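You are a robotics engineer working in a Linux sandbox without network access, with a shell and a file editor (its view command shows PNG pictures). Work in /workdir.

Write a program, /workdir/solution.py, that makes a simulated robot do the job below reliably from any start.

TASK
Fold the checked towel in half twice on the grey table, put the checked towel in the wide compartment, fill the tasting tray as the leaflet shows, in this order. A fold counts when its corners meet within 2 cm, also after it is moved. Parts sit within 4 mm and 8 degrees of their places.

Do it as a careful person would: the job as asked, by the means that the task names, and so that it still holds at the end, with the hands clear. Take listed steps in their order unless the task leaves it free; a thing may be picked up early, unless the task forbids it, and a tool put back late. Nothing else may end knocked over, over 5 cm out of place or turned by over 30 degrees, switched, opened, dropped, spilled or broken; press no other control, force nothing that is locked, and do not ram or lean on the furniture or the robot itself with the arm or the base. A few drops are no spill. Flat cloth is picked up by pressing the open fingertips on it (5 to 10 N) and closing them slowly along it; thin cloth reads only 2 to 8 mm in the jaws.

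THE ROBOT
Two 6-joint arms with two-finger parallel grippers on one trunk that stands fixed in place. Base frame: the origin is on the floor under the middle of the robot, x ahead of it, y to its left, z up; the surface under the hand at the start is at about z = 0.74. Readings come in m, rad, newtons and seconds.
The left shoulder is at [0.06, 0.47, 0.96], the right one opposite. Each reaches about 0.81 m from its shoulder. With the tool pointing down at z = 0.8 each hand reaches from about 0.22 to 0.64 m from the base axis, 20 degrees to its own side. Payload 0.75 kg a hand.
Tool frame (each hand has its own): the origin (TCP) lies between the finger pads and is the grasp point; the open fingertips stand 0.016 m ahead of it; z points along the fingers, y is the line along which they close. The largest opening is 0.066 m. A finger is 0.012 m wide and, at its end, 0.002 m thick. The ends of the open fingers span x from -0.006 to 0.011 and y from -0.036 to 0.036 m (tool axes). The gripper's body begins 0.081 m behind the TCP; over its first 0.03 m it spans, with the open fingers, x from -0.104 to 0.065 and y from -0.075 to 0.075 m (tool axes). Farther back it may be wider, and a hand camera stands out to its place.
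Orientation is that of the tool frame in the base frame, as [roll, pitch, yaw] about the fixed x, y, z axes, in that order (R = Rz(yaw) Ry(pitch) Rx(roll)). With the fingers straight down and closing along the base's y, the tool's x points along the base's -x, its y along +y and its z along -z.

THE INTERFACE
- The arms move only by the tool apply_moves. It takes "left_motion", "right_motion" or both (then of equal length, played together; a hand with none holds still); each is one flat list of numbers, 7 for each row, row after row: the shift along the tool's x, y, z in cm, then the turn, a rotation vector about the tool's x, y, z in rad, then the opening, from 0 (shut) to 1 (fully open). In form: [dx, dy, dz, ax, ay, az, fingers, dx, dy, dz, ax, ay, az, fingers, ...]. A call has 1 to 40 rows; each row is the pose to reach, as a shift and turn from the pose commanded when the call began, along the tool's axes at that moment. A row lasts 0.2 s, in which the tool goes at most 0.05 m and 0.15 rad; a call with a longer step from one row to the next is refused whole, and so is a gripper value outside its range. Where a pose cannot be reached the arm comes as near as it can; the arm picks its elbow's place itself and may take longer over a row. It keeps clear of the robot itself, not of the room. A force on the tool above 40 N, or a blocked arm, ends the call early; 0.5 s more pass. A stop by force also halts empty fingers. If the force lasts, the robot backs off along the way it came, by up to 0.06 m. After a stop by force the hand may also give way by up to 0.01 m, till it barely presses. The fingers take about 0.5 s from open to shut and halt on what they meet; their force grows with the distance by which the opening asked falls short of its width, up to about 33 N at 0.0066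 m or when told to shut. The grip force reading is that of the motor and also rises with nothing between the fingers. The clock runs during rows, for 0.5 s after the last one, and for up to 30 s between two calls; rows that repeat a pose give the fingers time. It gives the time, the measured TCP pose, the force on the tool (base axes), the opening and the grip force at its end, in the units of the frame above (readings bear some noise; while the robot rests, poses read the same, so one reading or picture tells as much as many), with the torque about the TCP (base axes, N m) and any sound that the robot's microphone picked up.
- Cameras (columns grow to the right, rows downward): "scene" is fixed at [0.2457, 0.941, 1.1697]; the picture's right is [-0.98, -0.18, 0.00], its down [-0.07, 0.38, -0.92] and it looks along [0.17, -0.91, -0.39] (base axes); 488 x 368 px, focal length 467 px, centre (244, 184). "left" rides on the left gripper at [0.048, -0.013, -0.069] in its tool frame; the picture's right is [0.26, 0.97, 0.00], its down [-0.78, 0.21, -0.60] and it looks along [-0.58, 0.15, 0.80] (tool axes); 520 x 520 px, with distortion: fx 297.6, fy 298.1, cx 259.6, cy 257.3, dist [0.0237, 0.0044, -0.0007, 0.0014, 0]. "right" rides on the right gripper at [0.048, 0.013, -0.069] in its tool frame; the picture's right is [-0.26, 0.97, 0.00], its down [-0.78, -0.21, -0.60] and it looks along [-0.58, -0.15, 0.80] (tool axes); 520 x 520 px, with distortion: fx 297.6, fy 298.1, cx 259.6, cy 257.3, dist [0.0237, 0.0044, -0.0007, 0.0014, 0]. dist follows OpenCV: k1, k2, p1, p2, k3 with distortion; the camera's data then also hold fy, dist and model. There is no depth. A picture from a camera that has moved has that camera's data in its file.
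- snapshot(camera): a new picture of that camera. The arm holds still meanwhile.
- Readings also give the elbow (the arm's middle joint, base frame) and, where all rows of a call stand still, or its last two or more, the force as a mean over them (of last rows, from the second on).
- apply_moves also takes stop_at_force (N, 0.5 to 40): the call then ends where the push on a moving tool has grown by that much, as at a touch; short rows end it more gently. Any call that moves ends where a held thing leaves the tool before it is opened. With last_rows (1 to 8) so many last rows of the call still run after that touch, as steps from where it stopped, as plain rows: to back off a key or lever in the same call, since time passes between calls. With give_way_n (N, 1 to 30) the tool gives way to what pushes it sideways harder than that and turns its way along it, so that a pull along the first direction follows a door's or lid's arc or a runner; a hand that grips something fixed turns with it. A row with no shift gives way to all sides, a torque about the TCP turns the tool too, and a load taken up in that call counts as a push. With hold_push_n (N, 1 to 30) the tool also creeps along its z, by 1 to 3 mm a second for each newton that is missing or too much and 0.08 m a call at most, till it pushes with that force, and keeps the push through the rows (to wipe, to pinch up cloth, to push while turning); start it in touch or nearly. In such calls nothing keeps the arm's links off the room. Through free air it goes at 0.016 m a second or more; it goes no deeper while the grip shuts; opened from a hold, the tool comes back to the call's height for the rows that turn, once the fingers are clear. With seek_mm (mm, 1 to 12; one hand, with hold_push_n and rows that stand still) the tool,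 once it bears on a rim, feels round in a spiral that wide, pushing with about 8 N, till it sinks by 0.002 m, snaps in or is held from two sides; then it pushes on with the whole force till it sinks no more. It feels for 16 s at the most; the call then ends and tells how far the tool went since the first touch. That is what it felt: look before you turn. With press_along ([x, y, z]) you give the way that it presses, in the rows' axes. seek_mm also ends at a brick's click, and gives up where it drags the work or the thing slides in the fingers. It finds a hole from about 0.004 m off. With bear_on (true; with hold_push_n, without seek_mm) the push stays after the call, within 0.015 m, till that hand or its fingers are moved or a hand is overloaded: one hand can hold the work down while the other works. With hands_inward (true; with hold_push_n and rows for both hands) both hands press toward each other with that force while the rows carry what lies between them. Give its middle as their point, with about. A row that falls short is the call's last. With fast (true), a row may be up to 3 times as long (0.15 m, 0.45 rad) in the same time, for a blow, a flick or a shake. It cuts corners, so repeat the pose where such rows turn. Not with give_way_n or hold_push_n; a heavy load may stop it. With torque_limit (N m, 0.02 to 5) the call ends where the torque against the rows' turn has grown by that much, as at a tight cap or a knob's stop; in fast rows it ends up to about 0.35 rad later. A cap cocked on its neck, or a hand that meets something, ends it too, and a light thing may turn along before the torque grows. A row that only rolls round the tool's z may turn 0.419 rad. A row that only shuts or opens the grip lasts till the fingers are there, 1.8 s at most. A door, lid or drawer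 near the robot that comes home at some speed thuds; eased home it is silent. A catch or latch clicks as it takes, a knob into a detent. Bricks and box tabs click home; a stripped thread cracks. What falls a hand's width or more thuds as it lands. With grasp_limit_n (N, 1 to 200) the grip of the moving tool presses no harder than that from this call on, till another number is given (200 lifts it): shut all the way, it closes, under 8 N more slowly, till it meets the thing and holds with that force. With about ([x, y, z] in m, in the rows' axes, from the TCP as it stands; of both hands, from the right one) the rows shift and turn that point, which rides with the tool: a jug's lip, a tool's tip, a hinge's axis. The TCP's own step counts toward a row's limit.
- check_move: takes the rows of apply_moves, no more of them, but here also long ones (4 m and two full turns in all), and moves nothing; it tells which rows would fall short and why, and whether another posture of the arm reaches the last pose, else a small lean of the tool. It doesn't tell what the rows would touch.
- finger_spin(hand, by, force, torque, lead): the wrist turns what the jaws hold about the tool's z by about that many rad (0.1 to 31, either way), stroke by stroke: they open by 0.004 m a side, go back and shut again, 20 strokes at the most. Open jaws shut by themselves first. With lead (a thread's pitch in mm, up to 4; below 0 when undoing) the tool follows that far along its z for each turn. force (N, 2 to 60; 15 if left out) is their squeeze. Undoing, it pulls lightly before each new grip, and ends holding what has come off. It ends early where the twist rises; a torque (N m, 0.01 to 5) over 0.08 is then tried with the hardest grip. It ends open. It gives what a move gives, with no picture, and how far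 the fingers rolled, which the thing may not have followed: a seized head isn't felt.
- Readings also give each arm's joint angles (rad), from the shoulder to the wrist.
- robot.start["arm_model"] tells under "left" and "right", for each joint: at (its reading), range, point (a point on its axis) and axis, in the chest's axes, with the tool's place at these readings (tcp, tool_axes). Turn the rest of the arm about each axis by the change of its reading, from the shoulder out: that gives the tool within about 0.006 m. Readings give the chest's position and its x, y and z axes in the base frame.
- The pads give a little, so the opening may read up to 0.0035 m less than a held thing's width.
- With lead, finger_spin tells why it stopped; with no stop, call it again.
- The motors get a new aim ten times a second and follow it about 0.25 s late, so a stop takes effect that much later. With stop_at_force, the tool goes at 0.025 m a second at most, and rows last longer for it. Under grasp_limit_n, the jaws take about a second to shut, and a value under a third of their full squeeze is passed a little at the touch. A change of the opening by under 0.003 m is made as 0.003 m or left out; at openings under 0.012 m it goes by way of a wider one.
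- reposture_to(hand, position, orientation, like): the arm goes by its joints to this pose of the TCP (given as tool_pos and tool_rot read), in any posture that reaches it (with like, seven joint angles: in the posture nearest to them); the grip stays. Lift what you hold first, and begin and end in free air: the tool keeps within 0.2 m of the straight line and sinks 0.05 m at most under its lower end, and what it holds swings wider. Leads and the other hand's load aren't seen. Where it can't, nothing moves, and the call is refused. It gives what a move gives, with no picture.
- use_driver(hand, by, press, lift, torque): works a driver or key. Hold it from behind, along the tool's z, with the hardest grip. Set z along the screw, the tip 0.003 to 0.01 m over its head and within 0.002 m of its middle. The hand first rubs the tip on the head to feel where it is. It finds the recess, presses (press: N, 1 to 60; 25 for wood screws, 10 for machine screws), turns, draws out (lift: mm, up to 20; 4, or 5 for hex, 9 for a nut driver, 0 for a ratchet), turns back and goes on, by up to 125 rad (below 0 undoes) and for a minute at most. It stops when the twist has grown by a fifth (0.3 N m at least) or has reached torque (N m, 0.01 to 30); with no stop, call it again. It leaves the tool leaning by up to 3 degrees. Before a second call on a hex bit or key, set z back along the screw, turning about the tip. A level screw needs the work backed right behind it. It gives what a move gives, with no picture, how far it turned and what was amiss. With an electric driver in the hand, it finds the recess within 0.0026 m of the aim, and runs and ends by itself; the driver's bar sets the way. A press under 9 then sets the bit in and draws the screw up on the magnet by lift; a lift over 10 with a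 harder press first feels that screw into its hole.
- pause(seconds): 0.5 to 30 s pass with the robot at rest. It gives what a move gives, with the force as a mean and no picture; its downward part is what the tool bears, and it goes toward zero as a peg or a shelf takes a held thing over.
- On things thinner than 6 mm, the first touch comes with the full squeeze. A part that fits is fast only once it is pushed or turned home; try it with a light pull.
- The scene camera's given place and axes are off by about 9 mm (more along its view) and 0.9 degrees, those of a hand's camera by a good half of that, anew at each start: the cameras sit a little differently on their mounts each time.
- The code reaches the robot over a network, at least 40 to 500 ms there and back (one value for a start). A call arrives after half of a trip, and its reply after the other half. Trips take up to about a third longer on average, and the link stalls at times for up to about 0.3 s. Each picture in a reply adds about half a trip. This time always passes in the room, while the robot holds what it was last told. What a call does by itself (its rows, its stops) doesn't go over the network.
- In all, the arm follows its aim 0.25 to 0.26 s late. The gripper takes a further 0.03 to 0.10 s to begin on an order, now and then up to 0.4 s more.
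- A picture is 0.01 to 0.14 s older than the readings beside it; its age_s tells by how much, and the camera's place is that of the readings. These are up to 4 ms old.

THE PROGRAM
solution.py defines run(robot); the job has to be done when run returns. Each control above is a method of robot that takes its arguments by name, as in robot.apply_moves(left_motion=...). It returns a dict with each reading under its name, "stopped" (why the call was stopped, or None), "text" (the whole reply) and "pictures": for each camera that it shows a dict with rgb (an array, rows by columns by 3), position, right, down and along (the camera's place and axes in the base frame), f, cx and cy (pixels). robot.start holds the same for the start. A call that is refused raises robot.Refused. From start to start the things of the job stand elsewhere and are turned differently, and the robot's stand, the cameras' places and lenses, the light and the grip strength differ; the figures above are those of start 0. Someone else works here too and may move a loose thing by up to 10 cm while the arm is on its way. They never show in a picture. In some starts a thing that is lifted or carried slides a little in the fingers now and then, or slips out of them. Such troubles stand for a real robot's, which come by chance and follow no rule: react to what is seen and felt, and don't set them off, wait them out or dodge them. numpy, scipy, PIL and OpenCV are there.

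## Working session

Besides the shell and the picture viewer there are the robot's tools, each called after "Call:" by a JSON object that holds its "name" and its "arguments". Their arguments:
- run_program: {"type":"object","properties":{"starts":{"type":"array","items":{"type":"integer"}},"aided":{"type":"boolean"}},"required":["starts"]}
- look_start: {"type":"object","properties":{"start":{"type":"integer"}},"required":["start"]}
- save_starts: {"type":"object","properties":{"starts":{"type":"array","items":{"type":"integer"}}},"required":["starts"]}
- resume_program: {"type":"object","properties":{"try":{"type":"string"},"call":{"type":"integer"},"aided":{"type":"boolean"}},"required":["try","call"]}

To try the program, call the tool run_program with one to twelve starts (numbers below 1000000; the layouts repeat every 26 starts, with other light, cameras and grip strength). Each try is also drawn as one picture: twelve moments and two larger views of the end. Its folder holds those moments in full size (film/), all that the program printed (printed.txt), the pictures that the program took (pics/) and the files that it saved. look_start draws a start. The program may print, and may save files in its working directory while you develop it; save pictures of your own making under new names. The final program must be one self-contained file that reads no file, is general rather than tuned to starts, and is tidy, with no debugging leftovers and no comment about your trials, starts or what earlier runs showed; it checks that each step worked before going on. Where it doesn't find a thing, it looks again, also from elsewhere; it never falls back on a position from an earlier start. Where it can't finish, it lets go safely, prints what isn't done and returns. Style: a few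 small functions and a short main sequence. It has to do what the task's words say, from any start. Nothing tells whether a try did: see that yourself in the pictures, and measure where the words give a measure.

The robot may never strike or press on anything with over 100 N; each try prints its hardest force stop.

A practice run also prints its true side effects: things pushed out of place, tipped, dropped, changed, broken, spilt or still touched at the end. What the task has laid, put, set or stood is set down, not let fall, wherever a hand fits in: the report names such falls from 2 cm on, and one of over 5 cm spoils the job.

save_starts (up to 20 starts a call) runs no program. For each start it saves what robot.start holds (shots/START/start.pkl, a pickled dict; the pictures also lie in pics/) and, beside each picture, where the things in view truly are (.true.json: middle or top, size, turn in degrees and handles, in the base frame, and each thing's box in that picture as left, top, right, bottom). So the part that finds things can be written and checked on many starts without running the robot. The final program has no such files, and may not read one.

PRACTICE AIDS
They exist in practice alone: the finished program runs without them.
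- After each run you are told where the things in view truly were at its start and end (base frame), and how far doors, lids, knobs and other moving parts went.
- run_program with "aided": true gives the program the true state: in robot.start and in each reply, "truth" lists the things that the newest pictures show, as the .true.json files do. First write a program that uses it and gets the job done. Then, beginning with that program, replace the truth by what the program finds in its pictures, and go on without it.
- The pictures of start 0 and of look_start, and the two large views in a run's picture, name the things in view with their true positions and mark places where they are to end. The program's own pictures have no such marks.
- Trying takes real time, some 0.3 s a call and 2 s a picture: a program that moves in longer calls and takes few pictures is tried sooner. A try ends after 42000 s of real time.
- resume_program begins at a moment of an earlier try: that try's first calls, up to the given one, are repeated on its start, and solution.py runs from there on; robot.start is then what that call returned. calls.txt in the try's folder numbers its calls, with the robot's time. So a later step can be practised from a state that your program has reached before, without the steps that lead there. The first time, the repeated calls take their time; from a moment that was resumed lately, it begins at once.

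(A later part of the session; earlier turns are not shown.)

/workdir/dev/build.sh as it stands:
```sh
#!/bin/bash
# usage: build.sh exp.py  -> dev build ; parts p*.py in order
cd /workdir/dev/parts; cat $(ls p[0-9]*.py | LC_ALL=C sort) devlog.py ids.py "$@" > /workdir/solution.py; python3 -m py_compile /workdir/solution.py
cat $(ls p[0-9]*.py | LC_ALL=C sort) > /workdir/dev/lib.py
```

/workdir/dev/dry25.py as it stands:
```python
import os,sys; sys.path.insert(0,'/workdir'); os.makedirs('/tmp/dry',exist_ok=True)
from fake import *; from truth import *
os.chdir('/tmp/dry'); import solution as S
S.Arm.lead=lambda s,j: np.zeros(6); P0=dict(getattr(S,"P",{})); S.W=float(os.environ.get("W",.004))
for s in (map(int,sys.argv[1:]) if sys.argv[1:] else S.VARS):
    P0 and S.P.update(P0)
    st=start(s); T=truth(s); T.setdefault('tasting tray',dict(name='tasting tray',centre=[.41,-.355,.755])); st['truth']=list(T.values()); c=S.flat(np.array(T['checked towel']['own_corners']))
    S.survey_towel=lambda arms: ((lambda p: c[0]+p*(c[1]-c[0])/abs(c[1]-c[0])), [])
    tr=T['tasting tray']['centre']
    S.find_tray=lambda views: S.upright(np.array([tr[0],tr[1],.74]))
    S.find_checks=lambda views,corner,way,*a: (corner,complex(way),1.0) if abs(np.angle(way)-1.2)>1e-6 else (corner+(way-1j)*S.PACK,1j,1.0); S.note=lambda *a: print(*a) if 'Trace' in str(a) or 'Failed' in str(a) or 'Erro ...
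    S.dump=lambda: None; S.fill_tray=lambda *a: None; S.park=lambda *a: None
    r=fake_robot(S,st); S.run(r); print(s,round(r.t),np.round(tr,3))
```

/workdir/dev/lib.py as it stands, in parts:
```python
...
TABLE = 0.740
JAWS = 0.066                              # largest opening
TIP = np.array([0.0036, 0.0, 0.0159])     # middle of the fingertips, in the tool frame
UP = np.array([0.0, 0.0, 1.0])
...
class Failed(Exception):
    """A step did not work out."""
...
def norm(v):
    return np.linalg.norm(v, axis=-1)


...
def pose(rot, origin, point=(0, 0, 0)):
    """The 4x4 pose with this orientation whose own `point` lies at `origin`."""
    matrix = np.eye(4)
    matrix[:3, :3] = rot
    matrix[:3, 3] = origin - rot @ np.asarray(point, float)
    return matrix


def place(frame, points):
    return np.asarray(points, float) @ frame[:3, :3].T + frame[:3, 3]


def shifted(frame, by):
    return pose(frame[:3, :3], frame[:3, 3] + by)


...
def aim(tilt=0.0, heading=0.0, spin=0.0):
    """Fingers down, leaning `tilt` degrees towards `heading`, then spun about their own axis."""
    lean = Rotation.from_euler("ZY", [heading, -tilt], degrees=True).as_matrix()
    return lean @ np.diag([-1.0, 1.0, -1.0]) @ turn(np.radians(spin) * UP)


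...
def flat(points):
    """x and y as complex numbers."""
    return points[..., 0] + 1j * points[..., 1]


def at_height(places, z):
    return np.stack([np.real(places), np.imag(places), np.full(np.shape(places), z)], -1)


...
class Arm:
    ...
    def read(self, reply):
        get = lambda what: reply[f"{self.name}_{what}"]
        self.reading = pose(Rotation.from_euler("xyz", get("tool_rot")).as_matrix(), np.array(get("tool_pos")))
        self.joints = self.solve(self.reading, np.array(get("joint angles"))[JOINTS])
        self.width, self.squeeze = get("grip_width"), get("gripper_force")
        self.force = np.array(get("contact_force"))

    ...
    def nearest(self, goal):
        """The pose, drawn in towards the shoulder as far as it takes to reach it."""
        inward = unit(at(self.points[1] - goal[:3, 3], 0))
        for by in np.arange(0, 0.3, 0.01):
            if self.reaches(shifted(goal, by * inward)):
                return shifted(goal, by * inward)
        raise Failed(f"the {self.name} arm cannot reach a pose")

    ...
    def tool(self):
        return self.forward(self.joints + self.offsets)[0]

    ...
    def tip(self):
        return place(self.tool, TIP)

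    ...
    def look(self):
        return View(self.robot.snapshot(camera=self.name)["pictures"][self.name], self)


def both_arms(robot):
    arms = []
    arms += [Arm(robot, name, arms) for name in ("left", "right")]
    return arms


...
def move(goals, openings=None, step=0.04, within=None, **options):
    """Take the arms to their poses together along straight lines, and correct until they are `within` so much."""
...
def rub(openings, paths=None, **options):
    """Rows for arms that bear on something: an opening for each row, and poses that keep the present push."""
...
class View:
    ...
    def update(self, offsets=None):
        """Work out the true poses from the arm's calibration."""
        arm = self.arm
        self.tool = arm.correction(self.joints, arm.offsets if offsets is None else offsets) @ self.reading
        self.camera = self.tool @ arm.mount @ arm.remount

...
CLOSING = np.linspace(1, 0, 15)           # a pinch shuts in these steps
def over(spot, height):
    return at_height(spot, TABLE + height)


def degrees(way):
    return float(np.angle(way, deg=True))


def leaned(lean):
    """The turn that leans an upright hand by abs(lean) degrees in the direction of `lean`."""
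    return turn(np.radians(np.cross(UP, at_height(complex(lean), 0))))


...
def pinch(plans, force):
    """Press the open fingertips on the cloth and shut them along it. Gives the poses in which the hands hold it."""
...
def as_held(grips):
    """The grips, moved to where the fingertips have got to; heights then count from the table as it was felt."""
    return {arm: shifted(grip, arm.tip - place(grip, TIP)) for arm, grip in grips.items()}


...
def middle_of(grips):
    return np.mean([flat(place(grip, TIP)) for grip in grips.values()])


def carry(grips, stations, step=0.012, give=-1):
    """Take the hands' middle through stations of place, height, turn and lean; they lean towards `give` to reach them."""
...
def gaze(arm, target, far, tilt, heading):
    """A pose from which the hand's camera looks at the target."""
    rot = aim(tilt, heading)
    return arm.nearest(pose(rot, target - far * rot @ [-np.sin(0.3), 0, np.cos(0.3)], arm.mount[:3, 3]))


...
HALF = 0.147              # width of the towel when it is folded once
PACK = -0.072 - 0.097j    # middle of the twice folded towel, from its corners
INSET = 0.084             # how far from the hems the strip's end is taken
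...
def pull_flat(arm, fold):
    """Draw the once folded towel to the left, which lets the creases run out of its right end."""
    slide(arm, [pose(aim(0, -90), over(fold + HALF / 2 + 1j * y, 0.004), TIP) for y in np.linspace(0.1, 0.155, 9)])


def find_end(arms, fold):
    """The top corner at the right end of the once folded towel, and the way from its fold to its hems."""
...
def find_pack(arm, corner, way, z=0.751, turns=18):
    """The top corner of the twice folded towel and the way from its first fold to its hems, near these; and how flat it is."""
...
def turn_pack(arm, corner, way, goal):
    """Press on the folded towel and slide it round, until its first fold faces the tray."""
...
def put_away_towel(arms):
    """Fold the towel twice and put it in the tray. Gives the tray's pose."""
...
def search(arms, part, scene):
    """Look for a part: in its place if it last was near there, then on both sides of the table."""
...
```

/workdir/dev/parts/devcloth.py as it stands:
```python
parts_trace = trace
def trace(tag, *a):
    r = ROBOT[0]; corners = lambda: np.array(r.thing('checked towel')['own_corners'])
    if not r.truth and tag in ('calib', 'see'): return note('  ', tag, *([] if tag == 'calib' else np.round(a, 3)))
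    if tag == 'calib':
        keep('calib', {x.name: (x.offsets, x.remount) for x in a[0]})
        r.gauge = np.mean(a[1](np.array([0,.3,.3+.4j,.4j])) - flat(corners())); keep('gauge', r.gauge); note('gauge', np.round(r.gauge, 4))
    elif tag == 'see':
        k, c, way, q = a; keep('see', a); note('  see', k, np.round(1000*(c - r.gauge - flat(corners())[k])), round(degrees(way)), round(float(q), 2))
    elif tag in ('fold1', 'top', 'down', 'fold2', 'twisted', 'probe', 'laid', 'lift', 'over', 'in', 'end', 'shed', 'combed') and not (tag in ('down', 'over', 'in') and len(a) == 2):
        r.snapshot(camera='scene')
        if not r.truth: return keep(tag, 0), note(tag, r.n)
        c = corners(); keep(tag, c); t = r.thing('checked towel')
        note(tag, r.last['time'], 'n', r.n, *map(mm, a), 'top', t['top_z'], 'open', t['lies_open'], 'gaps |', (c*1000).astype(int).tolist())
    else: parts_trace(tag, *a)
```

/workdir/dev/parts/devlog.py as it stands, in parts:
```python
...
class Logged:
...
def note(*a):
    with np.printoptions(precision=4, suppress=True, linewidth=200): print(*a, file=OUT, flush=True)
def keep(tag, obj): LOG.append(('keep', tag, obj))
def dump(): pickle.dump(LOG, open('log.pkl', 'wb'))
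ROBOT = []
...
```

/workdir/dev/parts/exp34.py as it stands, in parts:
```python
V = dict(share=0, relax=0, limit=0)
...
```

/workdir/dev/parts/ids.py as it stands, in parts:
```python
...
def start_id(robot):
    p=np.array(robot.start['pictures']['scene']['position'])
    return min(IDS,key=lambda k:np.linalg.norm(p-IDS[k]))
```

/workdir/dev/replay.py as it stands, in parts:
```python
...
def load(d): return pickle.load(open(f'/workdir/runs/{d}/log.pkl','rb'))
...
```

```bash
cd /workdir/dev; cat > fl.py <<'E'
"""first flip pinch of each try"""
import sys,glob,pickle,re,numpy as np
from lib import *
class R:
    def __init__(s,st): s.start=st
T=[]
def rows(run):
  for d in sorted(glob.glob(f'../runs/{run}_start*'),key=lambda d:int(d.split('start')[1])):
    log=pickle.load(open(d+'/log.pkl','rb')); arms=both_arms(R(log[0][1])); right=arms[1]; K={}; seq=[]; wt=0; way=None
    for e in log[1:]:
        if e[0]=='keep':
            K.setdefault(e[1],e[2])
            if e[1]=='calib': right.offsets,right.remount=e[2]['right']
            if e[1]=='top' and not wt: wt=right.width
            if e[1]=='see' and way is None: way=e[2][2]
            continue
        if 'right_tool_pos' in e[2]: right.read(e[2])
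        if 'fold1' in K and 'top' not in K and e[0]=='apply_moves': seq.append((e,right.tool.copy(),right.width,right.force.copy()))
    ks=[k for k,q in enumerate(seq) if q[0][1].get('hold_push_n')]
    if not ks: continue
    k=ks[0]; m=next((j for j in range(k+1,len(seq)) if seq[j][2]<.013),k+1)
    F=lambda q:place(q[1],[TIP+[0,q[2]/2,0],TIP-[0,q[2]/2,0]]); z=lambda q:1e3*(F(q)[:,2].min()-TABLE)
    g=K['gauge']; c=flat(K['fold1'])+g; inner=max(F(seq[k]),key=lambda p:p[1]); i=lambda n:1e3*(flat(inner)-c[n])/way
    h=re.search(r'hang \d+ \[(\S+), (\S+)\] (\S+) (\S+)',open(d+'/out.txt').read()); r=K.get('shed',K.get('fold2')); tip=1e3*(place(seq[m][1],TIP)-inner)
    s='%s %2s %2dN ov %4.1f %4.1f in %4.1f %4.1f | Fz %4.1f %4.1f rise %3.1f d %3.0f %3.0f w %.1f'%(run,d.split('start')[1],seq[k][0][1]['hold_push_n'],i(1).imag,i(0).imag,-i(1).real,-i(0).real,seq[k][3][2],seq[m][3][2],z(seq[m])-z(seq[k]),tip[0],tip[1],1e3*seq[m][2])
    if len(ks)>1 or r is None: s+=' again'
    else: s+=' %.1f v %2.0f [%3.0f] %d,%d %d,%d %d,%d'%(1e3*wt,float(h[2]),1e3*max(norm(a-b) for a in r for b in r),*(1e3*(flat(r)[[0,1,3]]-flat(r)[2])).view(float))
    T.append((' '.join(f'{k[:3]}{v}' for k,v in K.get('V',{}).items() if v and k[0]=='f'),-i(0).real,s+' '+''.join((q[0][2]['stopped'] or '')[:4] for q in seq[k:m+1])))
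for run in sys.argv[1:]: rows(run)
for v,_,s in sorted(T): print(v,s)
E
python3 fl.py 029 030 031 032 034
```

```text
 030 20 10N ov 45.8 56.2 in 81.2 68.6 | Fz 13.6 22.9 rise 1.0 d   7 -11 w 7.0 4.5 v 33 [ 19] -7,8 6,0 0,-9 
 032 17 14N ov 47.8 56.3 in 82.0 69.2 | Fz 13.6  1.9 rise 0.5 d   7 -21 w 5.0 4.4 v 34 [ 13] -5,-8 7,-4 -2,-8 stop
 031 20  5N ov 39.4 45.7 in 80.3 69.5 | Fz  8.7 11.1 rise 1.1 d   4  -2 w 7.4 again 
 034  2 10N ov 48.6 56.0 in 83.2 70.5 | Fz  8.4  6.0 rise 1.7 d   2  -1 w 2.2 again 
 030 15 10N ov 49.0 57.0 in 81.5 70.5 | Fz  7.8  4.5 rise 0.7 d   2  -2 w 5.6 5.0 v 40 [ 13] 3,-4 12,0 1,-7 
 029 24 10N ov 51.0 59.2 in 82.7 70.8 | Fz  8.7  5.4 rise 0.9 d   3  -2 w 4.9 4.6 v 32 [ 12] -4,-5 8,-3 -1,-7 
 032 14 14N ov 47.9 55.2 in 80.8 71.1 | Fz 14.5 11.5 rise 0.5 d   4  -6 w 6.1 4.7 v 32 [ 16] 0,-9 10,-5 -6,-6 
 032  5 14N ov 47.6 53.9 in 82.1 71.3 | Fz 16.8  2.0 rise 2.8 d   3 -38 w 4.3 4.0 v 27 [121] -42,-110 16,-4 -6,-1 stop
 034  6 10N ov 48.8 55.1 in 81.4 71.6 | Fz 11.7  8.7 rise 0.4 d   5  -2 w 4.5 4.3 v 34 [ 13] -2,-5 9,-6 -3,-6 
 032  9 14N ov 48.6 55.2 in 81.4 71.7 | Fz 13.5 12.2 rise 0.4 d   3  -3 w 4.8 4.4 v 32 [ 11] -3,-9 5,-4 -5,-6 
 031  5  5N ov 37.2 44.5 in 82.7 72.0 | Fz  8.4  9.6 rise 1.6 d   4  -7 w 6.8 again 
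 034 20 10N ov 48.6 55.9 in 78.8 72.0 | Fz 10.3 10.1 rise 1.2 d   4  -2 w 4.5 4.2 v 32 [ 15] 1,-11 11,-9 -3,-6 
 029  7 10N ov 52.6 59.6 in 80.1 72.1 | Fz  7.3  5.8 rise 0.7 d   1   0 w 5.4 5.1 v 36 [ 12] -6,-9 5,-7 -2,-8 
 029 23 10N ov 50.1 56.4 in 82.0 72.2 | Fz 11.4 13.3 rise 0.9 d   3  -2 w 6.2 4.6 v 32 [ 18] -5,9 8,5 -5,-5 
 034 23 10N ov 48.7 56.7 in 80.2 72.2 | Fz  8.9  9.3 rise 1.0 d   4  -0 w 4.1 3.9 v 31 [ 15] 2,-8 13,-7 -1,-7 
 030 22 10N ov 46.7 54.2 in 83.2 72.6 | Fz 12.8  0.8 rise 1.2 d   2 -32 w 6.4 6.0 v 30 [ 13] -6,-4 5,2 -5,-6 stop
 031 14  5N ov 40.9 46.2 in 80.6 72.7 | Fz  5.5  7.3 rise 2.1 d   0  -2 w 3.2 again 
 032 20 14N ov 48.1 55.1 in 80.8 72.8 | Fz 16.9  1.5 rise 1.5 d   3 -30 w 7.0 4.2 v 30 [ 11] 1,-10 9,-7 -1,-7 stop
 034  5 10N ov 47.9 54.3 in 83.6 72.8 | Fz 11.2 10.1 rise 0.5 d   4  -4 w 6.5 6.1 v 32 [ 15] -2,-6 8,-4 -5,-6 
 034  8 10N ov 49.8 59.8 in 82.9 72.9 | Fz  7.4  7.3 rise 1.0 d   4  -3 w 4.3 4.1 v 32 [ 17] 3,-11 12,-9 -4,-2 
 032 25 14N ov 49.7 56.0 in 80.7 72.9 | Fz 17.9  0.5 rise 2.2 d  -0 -36 w 4.3 4.3 v 34 [ 12] 1,-11 9,-7 -3,-7 stop
 029 17 10N ov 51.3 56.6 in 81.9 73.1 | Fz 11.6 10.7 rise 1.0 d   4  -2 w 4.4 4.2 v 30 [ 16] -4,10 8,0 -5,-5 
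 031 16 10N ov 48.5 54.9 in 82.9 73.1 | Fz  7.1  7.9 rise 1.5 d   0  -1 w 4.5 again 
 032  8 14N ov 47.6 55.6 in 81.1 73.1 | Fz 11.8 12.7 rise 1.2 d   5  -6 w 4.6 3.8 v 31 [ 12] 0,0 11,-4 0,-6 
 030  9 10N ov 46.8 53.3 in 83.3 73.7 | Fz  9.9 10.2 rise 1.2 d   3  -3 w 2.7 again 
 032 13 14N ov 49.9 56.2 in 80.8 74.0 | Fz 16.7  1.6 rise 1.7 d   0 -35 w 4.6 4.2 v 32 [ 12] 4,-10 9,-6 -3,-6 stop
 029 25 10N ov 45.8 52.1 in 83.0 74.2 | Fz 13.7 11.6 rise 0.9 d   6  -6 w 4.6 4.3 v 32 [ 13] -2,-4 8,-2 -4,-6 
 029  8 10N ov 46.5 52.8 in 82.1 74.3 | Fz  9.2  9.1 rise 0.6 d   5  -3 w 4.9 4.9 v 32 [ 17] 0,4 9,5 -2,-7 
 029  6 10N ov 46.5 53.9 in 81.0 74.3 | Fz 12.6  8.3 rise 0.7 d   6  -3 w 4.6 4.5 v 34 [ 10] -1,-8 7,-5 -2,-5 
 029 12 10N ov 43.4 52.8 in 85.2 74.5 | Fz 10.5 11.9 rise 0.8 d   5  -7 w 4.8 4.6 v 32 [ 10] -2,-5 8,-4 0,-8 
 029 16 10N ov 47.9 55.2 in 83.3 74.5 | Fz  8.0  7.5 rise 1.2 d  -1   1 w 4.5 4.5 v 32 [ 13] 0,-7 8,-3 -4,-6 
 031 10  5N ov 36.6 42.8 in 82.3 74.5 | Fz  9.2  4.9 rise 4.1 d   4 -39 w 1.8 again stop
 029  2 10N ov 45.6 53.9 in 83.3 74.6 | Fz  8.5  5.5 rise 0.6 d   1   0 w 4.5 4.5 v 34 [  9] -4,-3 4,-2 0,-6 
 032  3 14N ov 48.7 58.7 in 85.6 74.6 | Fz 15.5 13.6 rise 0.9 d   7  -6 w 6.3 5.8 v 30 [ 15] 2,-6 12,-6 -3,-6 
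 030 10 10N ov 48.5 54.7 in 81.5 74.8 | Fz  9.2  7.2 rise 1.0 d   3  -4 w 4.5 4.3 v 32 [ 13] 0,-6 7,-2 -6,-5 
 034 12 10N ov 49.0 59.0 in 84.8 74.8 | Fz  8.8  9.2 rise 0.9 d   3  -4 w 4.6 4.4 v 32 [ 18] 3,-13 13,-12 0,-8 
 030 13 10N ov 49.1 54.5 in 81.6 74.9 | Fz 14.8  9.0 rise 0.6 d   7  -4 w 4.6 4.2 v 30 [ 15] -1,-4 6,1 -6,-4 
 031  6 10N ov 46.6 51.8 in 80.8 74.9 | Fz 13.4  0.5 rise 1.7 d   3 -31 w 6.6 again stop
 030 19 10N ov 47.5 54.7 in 81.8 75.0 | Fz  9.5 15.6 rise 0.6 d   6 -11 w 6.2 6.0 v 34 [ 10] 0,-4 7,-6 -2,-6 
 030  3 10N ov 49.5 55.8 in 83.9 75.1 | Fz 10.6  8.9 rise 1.6 d   3  -1 w 2.5 again 
 032 23 14N ov 47.4 54.7 in 82.9 75.2 | Fz 11.6  8.7 rise 1.2 d   3   0 w 4.6 4.4 v 32 [ 17] 5,-9 13,-6 -4,-5 
 030 11 10N ov 45.3 52.6 in 85.0 75.2 | Fz 11.5  0.7 rise 1.5 d   1 -32 w 7.0 4.2 v 32 [ 13] -6,-6 5,0 -6,-6 stop
 030 14 10N ov 49.3 54.5 in 80.1 75.3 | Fz 10.1  7.9 rise 0.7 d   1  -2 w 4.3 4.3 v 32 [ 24] 10,-18 12,-21 -5,-5 
 031  3  5N ov 39.9 45.2 in 81.2 75.4 | Fz  6.2  6.0 rise 3.0 d   4  -1 w 2.3 again 
 034  7 10N ov 49.4 55.4 in 80.6 75.6 | Fz  4.8  5.4 rise 1.4 d   2  -0 w 3.6 3.3 v 27 [103] -26,-97 -1,2 -1,-5 
 031 18  5N ov 39.0 45.3 in 84.8 76.0 | Fz  9.8  9.2 rise 1.3 d   6  -2 w 7.2 again 
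 031  0 10N ov 47.7 55.0 in 86.2 76.4 | Fz  7.2  6.6 rise 1.3 d  -1   0 w 4.4 again 
 031  9  5N ov 39.2 45.4 in 82.3 76.5 | Fz  5.8  5.0 rise 2.0 d   2  -1 w 3.4 again 
 034 16 10N ov 46.8 54.1 in 84.4 76.7 | Fz  8.1  8.3 rise 1.2 d   0  -1 w 4.8 4.5 v 41 [ 34] 12,-18 22,-26 -3,-6 
 032 21 14N ov 48.1 55.4 in 85.7 77.0 | Fz 13.2  2.7 rise 2.3 d   1 -37 w 3.4 again stop
 034  3 10N ov 46.5 52.9 in 84.7 77.0 | Fz 10.0  8.6 rise 1.3 d   1   0 w 4.1 3.8 v 28 [ 53] -4,-53 6,-1 -6,-5 
 029 21 10N ov 44.2 51.4 in 84.0 77.2 | Fz 12.5  1.1 rise 1.8 d   3 -31 w 5.0 5.0 v 39 [ 16] 9,-9 13,-5 -3,-6 stop
 030 18 10N ov 47.1 52.3 in 84.2 77.4 | Fz 12.4  2.1 rise 1.9 d   2 -32 w 6.5 6.1 v 30 [ 14] 0,-5 7,0 -6,-4 stop
 031 19  5N ov 38.9 45.2 in 85.2 78.5 | Fz  8.3  6.3 rise 2.2 d   4  -0 w 2.2 again 
 031 12 10N ov 44.8 55.0 in 85.1 78.5 | Fz  6.9 11.3 rise 0.7 d   2  -6 w 6.2 again 
 029  1 10N ov 50.0 57.5 in 88.4 78.8 | Fz 11.4 11.1 rise 0.7 d   3  -2 w 4.7 4.3 v 30 [ 12] -4,2 7,2 -1,-5 
 032 16 14N ov 47.9 55.1 in 84.9 79.1 | Fz 14.7  1.9 rise 2.0 d   2 -27 w 4.5 4.5 v 34 [ 17] 6,-16 9,-7 -6,-5 stop
 034  4 10N ov 49.5 55.7 in 86.2 79.4 | Fz  7.5  7.6 rise 1.4 d   5  -0 w 3.4 again 
 030  4 10N ov 49.5 56.8 in 88.5 79.7 | Fz 10.8  1.3 rise 1.1 d   6 -21 w 5.6 4.8 v 32 [ 11] -1,-2 6,0 -2,-9 stop
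 034  0 10N ov 47.0 53.2 in 86.2 80.4 | Fz  8.8  8.0 rise 1.1 d  -2  -2 w 3.9 3.7 v 32 [ 18] -5,-14 11,-11 -2,-5 
```

```bash
cd /workdir/dev
cat > parts/exp35.py <<'E'
V0 = dict(fshare=.5, fforce=10, fover=.047, share=.5, limit=0); V = dict(V0)
def plan_edge(edge, out, share, overlap=0.047, high=0.00355):
    path = []
    for width in CLOSING * JAWS:
        roll = np.arcsin(min(high / max(width, 1e-6), np.sin(np.radians(15))))
        outer = edge + out * (width * np.cos(roll) - overlap + share * (JAWS - width))
        rot = leaned(out * np.degrees(roll)) @ aim(0, degrees(out * 1j))
        path.append(pose(rot, over(outer, 0.0005), TIP + [0, np.sign(rot[:, 1] @ at_height(out, 0)) * width / 2, 0]))
    return path, CLOSING
def take_end(arms, fold, meeting, spare):
    left, right = arms
    if spare < 2:
        trace("probe")
        pull_flat(left, fold)
        trace("laid")
    corner, way = find_end(arms, fold + 0.04j * (2 - spare))
    end = corner - INSET * way
    plan = plan_edge(end, -1j * way, V['fshare'], V['fover'])
    move({right: shifted(plan[0][0], 0.04 * UP), left: gaze(left, over(end.real + 0.015 + meeting - 0.07j, 0.035), 0.28, 35, -80)})
    grips = as_held(pinch({right: plan}, V['fforce']))
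    if right.width < (0.0035 if spare else 0.001):
        raise Failed("the fingers missed a layer of the towel")
    return grips, -degrees(way)
def take_pack(arms, middle, spare):
    arm = arms[1]
    corner, way = find_pack(arm, middle - np.exp(1.2j) * PACK, np.exp(1.2j), turns=44)
    trace("twisted")
    if spare and abs(degrees(way) - 90) > 15:
        turn_pack(arm, corner, way, middle)
        raise Failed("the towel has slipped while it was turned")
    plan = plan_edge(corner + way * (-HALF + 1j * PACK.imag), -way, V['share'])
    move({arm: arm.nearest(shifted(plan[0][0], 0.05 * UP))}, {arm: 1})
    grips = as_held(pinch({arm: plan}, 10))
    if V['limit']:
        rub({arm: [0]}, grasp_limit_n=V['limit'])
    carry(grips, [(middle_of(grips) + 0.012 * way, 0.035, 0, 0)], 0.015)
    arm.look()
    trace("lift", [arm.width, arm.squeeze / 1000])
    return grips, 90 - degrees(way)
VARS = {s: dict(limit=6 * (k % 2), fforce=10 + 2 * (k // 2 % 2)) for k, s in enumerate((0, 2, 4, 7, 3, 9, 14, 8, 21, 16, 5, 6))}
def run(robot):
    sid = start_id(robot); robot = Logged(robot); ROBOT[:] = [robot]
    V.update(V0, **VARS.get(sid, {})); note(sid, V); keep('V', dict(V))
    try:
        put_away_towel(both_arms(robot))
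    except Exception as e:
        import traceback; note(traceback.format_exc()[-300:])
    finally:
        dump()
E
./build.sh devcloth.py exp35.py; python3 dry25.py | tr '\n' ';'
```

```text
0 101 [ 0.41  -0.355  0.755];2 102 [ 0.41  -0.355  0.755];4 101 [ 0.41  -0.355  0.755];7 103 [ 0.41  -0.355  0.755];3 101 [ 0.46  -0.355  0.755];9 102 [ 0.46  -0.355  0.755];14 101 [ 0.46  -0.355  0.755];8 102 [ 0.41  -0.355  0.755];21 101 [ 0.46  -0.355  0.755];16 102 [ 0.41  -0.355  0.755];5 100 [ 0.46  -0.405  0.755];6 102 [ 0.51  -0.355  0.755];
```

Call:
{"name": "run_program", "arguments": {"starts": [0,2,4,7,3,9,14,8,21,16,5,6], "aided": true}}

```text
start 0: the program ran to its end; ended at 136 s after 81 calls; force stops 0; side effects: none; picture: runs/035_start0/film.png
truly, at the start (base frame, m): checked towel middle [0.386, 0.019, 0.741], its own corners [[0.231, -0.188, 0.741], [0.532, -0.186, 0.741], [0.535, 0.216, 0.741], [0.233, 0.214, 0.742]], 100% lying open; grey table top [0.585, -0.05, 0.74], turned -90.0 degrees; wide compartment top [0.41, -0.396, 0.748], turned -90.0 degrees; honey pot middle [0.7, 0.238, 0.77], turned 88.0 degrees; honey dipper middle [0.509, 0.302, 0.803], turned -83.0 degrees; pot lid middle [0.434, 0.385, 0.753], turned 16.0 degrees; pale honey jar middle [0.325, 0.314, 0.765], turned 99.0 degrees; amber honey jar middle [0.415, 0.292, 0.765], turned 18.0 degrees; dark honey jar middle [0.494, 0.485, 0.765], turned 90.0 degrees; tasting tray middle [0.41, -0.355, 0.755], turned -90.0 degrees; dipper stand middle [0.509, 0.302, 0.755], turned -83.0 degrees
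truly, at the end (base frame, m): checked towel middle [0.405, -0.397, 0.756], its own corners [[0.313, -0.328, 0.754], [0.319, -0.316, 0.753], [0.302, -0.325, 0.75], [0.311, -0.325, 0.749]], 25% lying open; grey table top [0.585, -0.05, 0.74], turned -90.0 degrees; wide compartment top [0.41, -0.396, 0.748], turned -90.0 degrees; honey pot middle [0.7, 0.238, 0.77], turned 88.0 degrees; honey dipper middle [0.509, 0.302, 0.803], turned -83.0 degrees; pot lid middle [0.434, 0.385, 0.753], turned 16.0 degrees; pale honey jar middle [0.325, 0.314, 0.765], turned 99.0 degrees; amber honey jar middle [0.415, 0.292, 0.765], turned 18.0 degrees; dark honey jar middle [0.494, 0.485, 0.765], turned 90.0 degrees; tasting tray middle [0.41, -0.355, 0.755], turned -90.0 degrees; dipper stand middle [0.509, 0.302, 0.755], turned -83.0 degrees; tray leaflet middle [0.773, -0.062, 0.873], turned -103.0 degrees

start 2: the program ran to its end; ended at 148 s after 83 calls; force stops 0; side effects: none; picture: runs/035_start2/film.png
truly, at the start (base frame, m): checked towel middle [0.42, 0.031, 0.741], its own corners [[0.262, -0.174, 0.741], [0.563, -0.177, 0.741], [0.572, 0.226, 0.741], [0.27, 0.229, 0.742]], 100% lying open; grey table top [0.585, -0.05, 0.74], turned -90.0 degrees; wide compartment top [0.41, -0.396, 0.748], turned -90.0 degrees; honey pot middle [0.365, 0.304, 0.77], turned -171.0 degrees; honey dipper middle [0.666, 0.231, 0.803], turned -117.0 degrees; pot lid middle [0.309, 0.447, 0.753], turned 61.0 degrees; pale honey jar middle [0.483, 0.307, 0.765], turned 149.0 degrees; amber honey jar middle [0.667, 0.34, 0.765], turned 56.0 degrees; dark honey jar middle [0.457, 0.492, 0.765], turned 52.0 degrees; tasting tray middle [0.41, -0.355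, 0.755], turned -90.0 degrees; folded teal t-shirt middle [0.44, 1.047, 0.771], turned -89.0 degrees; folded teal t-shirt middle [0.432, 1.05, 0.75], turned -91.0 degrees
truly, at the end (base frame, m): checked towel middle [0.4, -0.38, 0.756], its own corners [[0.324, -0.31, 0.755], [0.328, -0.302, 0.756], [0.298, -0.298, 0.759], [0.305, -0.298, 0.749]], 25% lying open; grey table top [0.585, -0.05, 0.74], turned -90.0 degrees; wide compartment top [0.41, -0.396, 0.748], turned -90.0 degrees; honey pot middle [0.365, 0.304, 0.77], turned -171.0 degrees; honey dipper middle [0.666, 0.231, 0.803], turned -117.0 degrees; pot lid middle [0.309, 0.447, 0.753], turned 61.0 degrees; pale honey jar middle [0.483, 0.307, 0.765], turned 149.0 degrees; amber honey jar middle [0.667, 0.34, 0.765], turned 56.0 degrees; dark honey jar middle [0.457, 0.492, 0.765], turned 52.0 degrees; tasting tray middle [0.41, -0.355, 0.755], turned -90.0 degrees; dipper stand middle [0.666, 0.231, 0.755], turned -117.0 degrees

start 4: the program ran to its end; ended at 146 s after 82 calls; force stops 0; side effects: none; picture: runs/035_start4/film.png
truly, at the start (base frame, m): checked towel middle [0.462, 0.022, 0.741], its own corners [[0.3, -0.18, 0.741], [0.601, -0.188, 0.741], [0.617, 0.215, 0.741], [0.316, 0.223, 0.742]], 100% lying open; grey table top [0.585, -0.05, 0.74], turned -90.0 degrees; wide compartment top [0.41, -0.396, 0.748], turned -90.0 degrees; honey pot middle [0.474, 0.424, 0.77], turned -62.0 degrees; honey dipper middle [0.674, 0.144, 0.803], turned -103.0 degrees; pot lid middle [0.487, 0.31, 0.753], turned 34.0 degrees; pale honey jar middle [0.394, 0.392, 0.765], turned -95.0 degrees; amber honey jar middle [0.397, 0.304, 0.765], turned -113.0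 degrees; dark honey jar middle [0.296, 0.408, 0.765], turned -2.0 degrees; dipper stand middle [0.674, 0.144, 0.755], turned -103.0 degrees; tasting tray middle [0.41, -0.355, 0.755], turned -90.0 degrees
truly, at the end (base frame, m): checked towel middle [0.408, -0.389, 0.756], its own corners [[0.323, -0.32, 0.754], [0.32, -0.305, 0.751], [0.314, -0.311, 0.751], [0.321, -0.311, 0.749]], 24% lying open; grey table top [0.585, -0.05, 0.74], turned -90.0 degrees; wide compartment top [0.41, -0.396, 0.748], turned -90.0 degrees; honey pot middle [0.474, 0.424, 0.77], turned -62.0 degrees; honey dipper middle [0.674, 0.144, 0.803], turned -103.0 degrees; pot lid middle [0.487, 0.31, 0.753], turned 34.0 degrees; pale honey jar middle [0.394, 0.392, 0.765], turned -95.0 degrees; amber honey jar middle [0.397, 0.304, 0.765], turned -113.0 degrees; dark honey jar middle [0.296, 0.408, 0.765], turned -2.0 degrees; tasting tray middle [0.41, -0.355, 0.755], turned -90.0 degrees; tray leaflet middle [0.728, -0.188, 0.873], turned -89.0 degrees

start 7: the program ran to its end; ended at 160 s after 83 calls; force stops 0; side effects: none; picture: runs/035_start7/film.png
truly, at the start (base frame, m): checked towel middle [0.385, 0.02, 0.741], its own corners [[0.222, -0.181, 0.741], [0.523, -0.191, 0.741], [0.541, 0.211, 0.741], [0.24, 0.221, 0.742]], 100% lying open; grey table top [0.585, -0.05, 0.74], turned -90.0 degrees; wide compartment top [0.41, -0.396, 0.748], turned -90.0 degrees; honey pot middle [0.682, 0.295, 0.77], turned -131.0 degrees; honey dipper middle [0.577, 0.281, 0.803], turned -73.0 degrees; pot lid middle [0.525, 0.463, 0.753], turned 140.0 degrees; pale honey jar middle [0.265, 0.456, 0.765], turned -29.0 degrees; amber honey jar middle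 [0.281, 0.349, 0.765], turned -156.0 degrees; dark honey jar middle [0.52, 0.371, 0.765], turned 172.0 degrees; tasting tray middle [0.41, -0.355, 0.755], turned -90.0 degrees; tray leaflet middle [0.746, -0.07, 0.873], turned -106.0 degrees; folded teal t-shirt middle [0.44, 1.047, 0.771], turned -89.0 degrees; folded teal t-shirt middle [0.432, 1.05, 0.75], turned -91.0 degrees
truly, at the end (base frame, m): checked towel middle [0.402, -0.386, 0.756], its own corners [[0.318, -0.314, 0.752], [0.363, -0.372, 0.751], [0.304, -0.307, 0.75], [0.31, -0.3, 0.749]], 26% lying open; grey table top [0.585, -0.05, 0.74], turned -90.0 degrees; wide compartment top [0.41, -0.396, 0.748], turned -90.0 degrees; honey pot middle [0.682, 0.295, 0.77], turned -131.0 degrees; honey dipper middle [0.577, 0.281, 0.803], turned -73.0 degrees; pot lid middle [0.525, 0.463, 0.753], turned 140.0 degrees; pale honey jar middle [0.265, 0.456, 0.765], turned -29.0 degrees; amber honey jar middle [0.281, 0.349, 0.765], turned -156.0 degrees; dark honey jar middle [0.52, 0.371, 0.765], turned 172.0 degrees; tasting tray middle [0.41, -0.355, 0.755], turned -90.0 degrees; dipper stand middle [0.577, 0.281, 0.755], turned -73.0 degrees; tray leaflet middle [0.746, -0.07, 0.873], turned -106.0 degrees

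start 3: the program ran to its end; ended at 184 s after 100 calls; force stops 0; side effects: none; picture: runs/035_start3/film.png
truly, at the start (base frame, m): checked towel middle [0.488, 0.018, 0.741], its own corners [[0.335, -0.191, 0.741], [0.637, -0.185, 0.741], [0.634, 0.217, 0.741], [0.333, 0.212, 0.742]], 100% lying open; grey table top [0.635, -0.05, 0.74], turned -90.0 degrees; wide compartment top [0.46, -0.396, 0.748], turned -90.0 degrees; honey pot middle [0.486, 0.451, 0.77], turned 77.0 degrees; honey dipper middle [0.536, 0.269, 0.803], turned -107.0 degrees; pot lid middle [0.63, 0.417, 0.753], turned 37.0 degrees; pale honey jar middle [0.763, 0.255, 0.765], turned -23.0 degrees; amber honey jar middle [0.444, 0.35, 0.765], turned -157.0 degrees; dark honey jar middle [0.79, 0.327, 0.765], turned 4.0 degrees; dipper stand middle [0.536, 0.269, 0.755], turned -107.0 degrees; tasting tray middle [0.46, -0.355, 0.755], turned -90.0 degrees
truly, at the end (base frame, m): checked towel middle [0.474, -0.347, 0.764], its own corners [[0.493, -0.187, 0.764], [0.451, -0.271, 0.79], [0.385, -0.332, 0.749], [0.377, -0.351, 0.749]], 34% lying open; grey table top [0.635, -0.05, 0.74], turned -90.0 degrees; wide compartment top [0.46, -0.396, 0.748], turned -90.0 degrees; honey pot middle [0.486, 0.451, 0.77], turned 77.0 degrees; honey dipper middle [0.536, 0.269, 0.803], turned -107.0 degrees; pot lid middle [0.63, 0.417, 0.753], turned 37.0 degrees; pale honey jar middle [0.763, 0.255, 0.765], turned -23.0 degrees; amber honey jar middle [0.444, 0.35, 0.765], turned -157.0 degrees; tasting tray middle [0.46, -0.355, 0.755], turned -90.0 degrees; dipper stand middle [0.536, 0.269, 0.755], turned -107.0 degrees; tray leaflet middle [0.826, -0.063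, 0.873], turned -93.0 degrees

start 9: the program ran to its end; ended at 176 s after 85 calls; force stops 0; side effects: none; picture: runs/035_start9/film.png
truly, at the start (base frame, m): checked towel middle [0.492, 0.026, 0.741], its own corners [[0.342, -0.185, 0.741], [0.644, -0.175, 0.741], [0.635, 0.227, 0.741], [0.334, 0.217, 0.742]], 100% lying open; grey table top [0.635, -0.05, 0.74], turned -90.0 degrees; wide compartment top [0.46, -0.396, 0.748], turned -90.0 degrees; honey pot middle [0.457, 0.305, 0.77], turned 117.0 degrees; honey dipper middle [0.745, 0.237, 0.803], turned -91.0 degrees; pot lid middle [0.557, 0.351, 0.753], turned 171.0 degrees; pale honey jar middle [0.63, 0.435, 0.765], turned 59.0 degrees; amber honey jar middle [0.382, 0.456, 0.765], turned -79.0 degrees; dark honey jar middle [0.334, 0.383, 0.765], turned -154.0 degrees; tasting tray middle [0.46, -0.355, 0.755], turned -90.0 degrees; dipper stand middle [0.745, 0.237, 0.755], turned -91.0 degrees
truly, at the end (base frame, m): checked towel middle [0.45, -0.396, 0.755], its own corners [[0.363, -0.321, 0.754], [0.363, -0.313, 0.753], [0.354, -0.319, 0.75], [0.362, -0.318, 0.749]], 25% lying open; grey table top [0.635, -0.05, 0.74], turned -90.0 degrees; wide compartment top [0.46, -0.396, 0.748], turned -90.0 degrees; honey pot middle [0.457, 0.305, 0.77], turned 117.0 degrees; honey dipper middle [0.745, 0.237, 0.803], turned -91.0 degrees; pot lid middle [0.557, 0.351, 0.753], turned 171.0 degrees; pale honey jar middle [0.63, 0.435, 0.765], turned 59.0 degrees; amber honey jar middle [0.382, 0.456, 0.765], turned -79.0 degrees; dark honey jar middle [0.334, 0.383, 0.765], turned -154.0 degrees; tasting tray middle [0.46, -0.355, 0.755], turned -90.0 degrees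; dipper stand middle [0.745, 0.237, 0.755], turned -91.0 degrees; tray leaflet middle [0.782, -0.237, 0.873], turned -83.0 degrees

start 14: the program ran to its end; ended at 161 s after 82 calls; force stops 0; side effects: none; picture: runs/035_start14/film.png
truly, at the start (base frame, m): checked towel middle [0.47, 0.031, 0.741], its own corners [[0.312, -0.174, 0.741], [0.613, -0.177, 0.741], [0.622, 0.226, 0.741], [0.32, 0.229, 0.742]], 100% lying open; grey table top [0.635, -0.05, 0.74], turned -90.0 degrees; wide compartment top [0.46, -0.396, 0.748], turned -90.0 degrees; honey pot middle [0.54, 0.411, 0.77], turned -63.0 degrees; honey dipper middle [0.665, 0.266, 0.803], turned -111.0 degrees; pot lid middle [0.509, 0.293, 0.753], turned -160.0 degrees; pale honey jar middle [0.422, 0.379, 0.765], turned 94.0 degrees; amber honey jar middle [0.396, 0.294, 0.765], turned 83.0 degrees; dark honey jar middle [0.737, 0.388, 0.765], turned -138.0 degrees; tasting tray middle [0.46, -0.355, 0.755], turned -90.0 degrees; folded teal t-shirt middle [0.49, 1.047, 0.771], turned -89.0 degrees; folded teal t-shirt middle [0.481, 1.05, 0.75], turned -91.0 degrees; tray leaflet middle [0.744, -0.178, 0.873], turned -88.0 degrees
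truly, at the end (base frame, m): checked towel middle [0.449, -0.39, 0.755], its own corners [[0.356, -0.324, 0.754], [0.361, -0.316, 0.752], [0.352, -0.313, 0.75], [0.36, -0.308, 0.749]], 26% lying open; grey table top [0.635, -0.05, 0.74], turned -90.0 degrees; wide compartment top [0.46, -0.396, 0.748], turned -90.0 degrees; honey pot middle [0.54, 0.411, 0.77], turned -63.0 degrees; pot lid middle [0.509, 0.293, 0.753], turned -160.0 degrees; pale honey jar middle [0.422, 0.379, 0.765], turned 94.0 degrees; amber honey jar middle [0.396, 0.294, 0.765], turned 83.0 degrees; tasting tray middle [0.46, -0.355, 0.755], turned -90.0 degrees; tray leaflet middle [0.744, -0.178, 0.873], turned -88.0 degrees

start 8: the program ran to its end; ended at 144 s after 83 calls; force stops 0; side effects: none; picture: runs/035_start8/film.png
truly, at the start (base frame, m): checked towel middle [0.38, 0.028, 0.741], its own corners [[0.225, -0.179, 0.741], [0.526, -0.177, 0.741], [0.529, 0.225, 0.741], [0.227, 0.223, 0.742]], 100% lying open; grey table top [0.585, -0.05, 0.74], turned -90.0 degrees; wide compartment top [0.41, -0.396, 0.748], turned -90.0 degrees; honey pot middle [0.63, 0.374, 0.77], turned 82.0 degrees; honey dipper middle [0.668, 0.259, 0.803], turned -72.0 degrees; pot lid middle [0.385, 0.382, 0.753], turned -141.0 degrees; pale honey jar middle [0.503, 0.323, 0.765], turned 35.0 degrees; amber honey jar middle [0.291, 0.337, 0.765], turned -97.0 degrees; dark honey jar middle [0.299, 0.424, 0.765], turned 160.0 degrees; tasting tray middle [0.41, -0.355, 0.755], turned -90.0 degrees; folded teal t-shirt middle [0.44, 1.047, 0.771], turned -89.0 degrees; folded teal t-shirt middle [0.432, 1.05, 0.75], turned -91.0 degrees
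truly, at the end (base frame, m): checked towel middle [0.402, -0.395, 0.754], its own corners [[0.311, -0.326, 0.754], [0.306, -0.315, 0.753], [0.304, -0.321, 0.75], [0.312, -0.326, 0.749]], 26% lying open; grey table top [0.585, -0.05, 0.74], turned -90.0 degrees; wide compartment top [0.41, -0.396, 0.748], turned -90.0 degrees; honey pot middle [0.63, 0.374, 0.77], turned 82.0 degrees; pot lid middle [0.385, 0.382, 0.753], turned -141.0 degrees; pale honey jar middle [0.503, 0.323, 0.765], turned 35.0 degrees; amber honey jar middle [0.291, 0.337, 0.765], turned -97.0 degrees; dark honey jar middle [0.299, 0.424, 0.765], turned 160.0 degrees; tasting tray middle [0.41, -0.355, 0.755], turned -90.0 degrees

start 21: the program ran to its end; ended at 261 s after 121 calls; force stops 1, the hardest at 40 N; side effects: none; picture: runs/035_start21/film.png
truly, at the start (base frame, m): checked towel middle [0.488, 0.016, 0.741], its own corners [[0.332, -0.191, 0.741], [0.634, -0.19, 0.741], [0.637, 0.213, 0.741], [0.336, 0.212, 0.742]], 100% lying open; grey table top [0.635, -0.05, 0.74], turned -90.0 degrees; wide compartment top [0.46, -0.396, 0.748], turned -90.0 degrees; honey pot middle [0.498, 0.334, 0.77], turned -106.0 degrees; honey dipper middle [0.666, 0.155, 0.803], turned -90.0 degrees; pot lid middle [0.505, 0.437, 0.753], turned -142.0 degrees; pale honey jar middle [0.311, 0.408, 0.765], turned -96.0 degrees; amber honey jar middle [0.394, 0.298, 0.765], turned 17.0 degrees; dark honey jar middle [0.414, 0.485, 0.765], turned -13.0 degrees; tasting tray middle [0.46, -0.355, 0.755], turned -90.0 degrees; dipper stand middle [0.666, 0.155, 0.755], turned -90.0 degrees
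truly, at the end (base frame, m): checked towel middle [0.457, -0.388, 0.755], its own corners [[0.358, -0.325, 0.754], [0.36, -0.313, 0.752], [0.361, -0.32, 0.75], [0.367, -0.321, 0.749]], 24% lying open; grey table top [0.635, -0.05, 0.74], turned -90.0 degrees; wide compartment top [0.46, -0.396, 0.748], turned -90.0 degrees; honey pot middle [0.498, 0.334, 0.77], turned -106.0 degrees; honey dipper middle [0.666, 0.155, 0.803], turned -90.0 degrees; pot lid middle [0.505, 0.437, 0.753], turned -142.0 degrees; pale honey jar middle [0.311, 0.408, 0.765], turned -96.0 degrees; amber honey jar middle [0.394, 0.298, 0.766], turned 17.0 degrees; dark honey jar middle [0.414, 0.485, 0.765], turned -13.0 degrees; tasting tray middle [0.46, -0.355, 0.755], turned -90.0 degrees; dipper stand middle [0.666, 0.155, 0.755], turned -90.0 degrees

start 16: the program ran to its end; ended at 170 s after 97 calls; force stops 0; side effects: none; picture: runs/035_start16/film.png
truly, at the start (base frame, m): checked towel middle [0.42, 0.031, 0.741], its own corners [[0.262, -0.174, 0.741], [0.563, -0.177, 0.741], [0.572, 0.226, 0.741], [0.27, 0.229, 0.742]], 100% lying open; grey table top [0.585, -0.05, 0.74], turned -90.0 degrees; wide compartment top [0.41, -0.396, 0.748], turned -90.0 degrees; honey pot middle [0.335, 0.293, 0.77], turned -9.0 degrees; honey dipper middle [0.671, 0.173, 0.803], turned -52.0 degrees; pot lid middle [0.465, 0.32, 0.753], turned -61.0 degrees; pale honey jar middle [0.68, 0.457, 0.765], turned -27.0 degrees; amber honey jar middle [0.389, 0.493, 0.765], turned 122.0 degrees; dark honey jar middle [0.316, 0.402, 0.765], turned 35.0 degrees; dipper stand middle [0.671, 0.173, 0.755], turned -52.0 degrees; tasting tray middle [0.41, -0.355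, 0.755], turned -90.0 degrees
truly, at the end (base frame, m): checked towel middle [0.419, -0.368, 0.76], its own corners [[0.355, -0.293, 0.763], [0.35, -0.308, 0.756], [0.291, -0.321, 0.749], [0.304, -0.325, 0.749]], 28% lying open; grey table top [0.585, -0.05, 0.74], turned -90.0 degrees; wide compartment top [0.41, -0.396, 0.748], turned -90.0 degrees; honey pot middle [0.335, 0.293, 0.77], turned -9.0 degrees; honey dipper middle [0.671, 0.173, 0.803], turned -52.0 degrees; pale honey jar middle [0.68, 0.457, 0.765], turned -27.0 degrees; amber honey jar middle [0.389, 0.493, 0.765], turned 122.0 degrees; dark honey jar middle [0.316, 0.402, 0.765], turned 35.0 degrees; tasting tray middle [0.41, -0.355, 0.755], turned -90.0 degrees; dipper stand middle [0.671, 0.173, 0.755], turned -52.0 degrees; tray leaflet middle [0.746, -0.191, 0.873], turned -79.0 degrees

start 5: the program ran to its end; ended at 150 s after 82 calls; force stops 0; side effects: none; picture: runs/035_start5/film.png
truly, at the start (base frame, m): checked towel middle [0.514, -0.023, 0.741], its own corners [[0.365, -0.235, 0.741], [0.666, -0.224, 0.741], [0.657, 0.178, 0.741], [0.356, 0.168, 0.742]], 100% lying open; grey table top [0.635, -0.1, 0.74], turned -90.0 degrees; wide compartment top [0.46, -0.446, 0.748], turned -90.0 degrees; honey pot middle [0.649, 0.358, 0.77], turned 107.0 degrees; honey dipper middle [0.721, 0.198, 0.803], turned -127.0 degrees; pot lid middle [0.458, 0.286, 0.753], turned 85.0 degrees; pale honey jar middle [0.402, 0.378, 0.765], turned -133.0 degrees; amber honey jar middle [0.536, 0.369, 0.765], turned -144.0 degrees; dark honey jar middle [0.325, 0.239, 0.765], turned 150.0 degrees; tasting tray middle [0.46, -0.405, 0.755], turned -90.0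 degrees
truly, at the end (base frame, m): checked towel middle [0.455, -0.446, 0.754], its own corners [[0.364, -0.369, 0.751], [0.427, -0.429, 0.751], [0.358, -0.371, 0.751], [0.366, -0.375, 0.749]], 26% lying open; grey table top [0.635, -0.1, 0.74], turned -90.0 degrees; wide compartment top [0.46, -0.446, 0.748], turned -90.0 degrees; honey pot middle [0.649, 0.358, 0.77], turned 107.0 degrees; pot lid middle [0.458, 0.286, 0.753], turned 85.0 degrees; pale honey jar middle [0.402, 0.378, 0.765], turned -133.0 degrees; amber honey jar middle [0.536, 0.369, 0.765], turned -144.0 degrees; dark honey jar middle [0.325, 0.239, 0.765], turned 150.0 degrees; tasting tray middle [0.46, -0.405, 0.755], turned -90.0 degrees; tray leaflet middle [0.802, -0.264, 0.873], turned -85.0 degrees

start 6: the program ran to its end; ended at 142 s after 86 calls; force stops 0; side effects: none; picture: runs/035_start6/film.png
truly, at the start (base frame, m): checked towel middle [0.556, 0.013, 0.741], its own corners [[0.4, -0.194, 0.741], [0.701, -0.193, 0.741], [0.706, 0.209, 0.741], [0.404, 0.209, 0.742]], 100% lying open; grey table top [0.685, -0.05, 0.74], turned -90.0 degrees; wide compartment top [0.51, -0.396, 0.748], turned -90.0 degrees; honey pot middle [0.712, 0.362, 0.77], turned -171.0 degrees; honey dipper middle [0.719, 0.259, 0.803], turned -101.0 degrees; pot lid middle [0.537, 0.307, 0.753], turned -68.0 degrees; pale honey jar middle [0.455, 0.451, 0.765], turned -21.0 degrees; amber honey jar middle [0.452, 0.299, 0.765], turned -83.0 degrees; dark honey jar middle [0.384, 0.385, 0.765], turned -101.0 degrees; tasting tray middle [0.51, -0.355, 0.755], turned -90.0 degrees
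truly, at the end (base frame, m): checked towel middle [0.504, -0.396, 0.755], its own corners [[0.421, -0.316, 0.754], [0.479, -0.381, 0.751], [0.408, -0.313, 0.751], [0.412, -0.32, 0.749]], 26% lying open; grey table top [0.685, -0.05, 0.74], turned -90.0 degrees; wide compartment top [0.51, -0.396, 0.748], turned -90.0 degrees; honey pot middle [0.712, 0.362, 0.77], turned -171.0 degrees; honey dipper middle [0.719, 0.259, 0.803], turned -101.0 degrees; pot lid middle [0.537, 0.307, 0.753], turned -68.0 degrees; pale honey jar middle [0.455, 0.451, 0.765], turned -21.0 degrees; amber honey jar middle [0.452, 0.299, 0.765], turned -83.0 degrees; dark honey jar middle [0.384, 0.385, 0.765], turned -101.0 degrees; tasting tray middle [0.51, -0.355, 0.755], turned -90.0 degrees; dipper stand middle [0.719, 0.259, 0.755], turned -101.0 degrees; tray leaflet middle [0.866, -0.03, 0.873], turned -73.0 degrees
```

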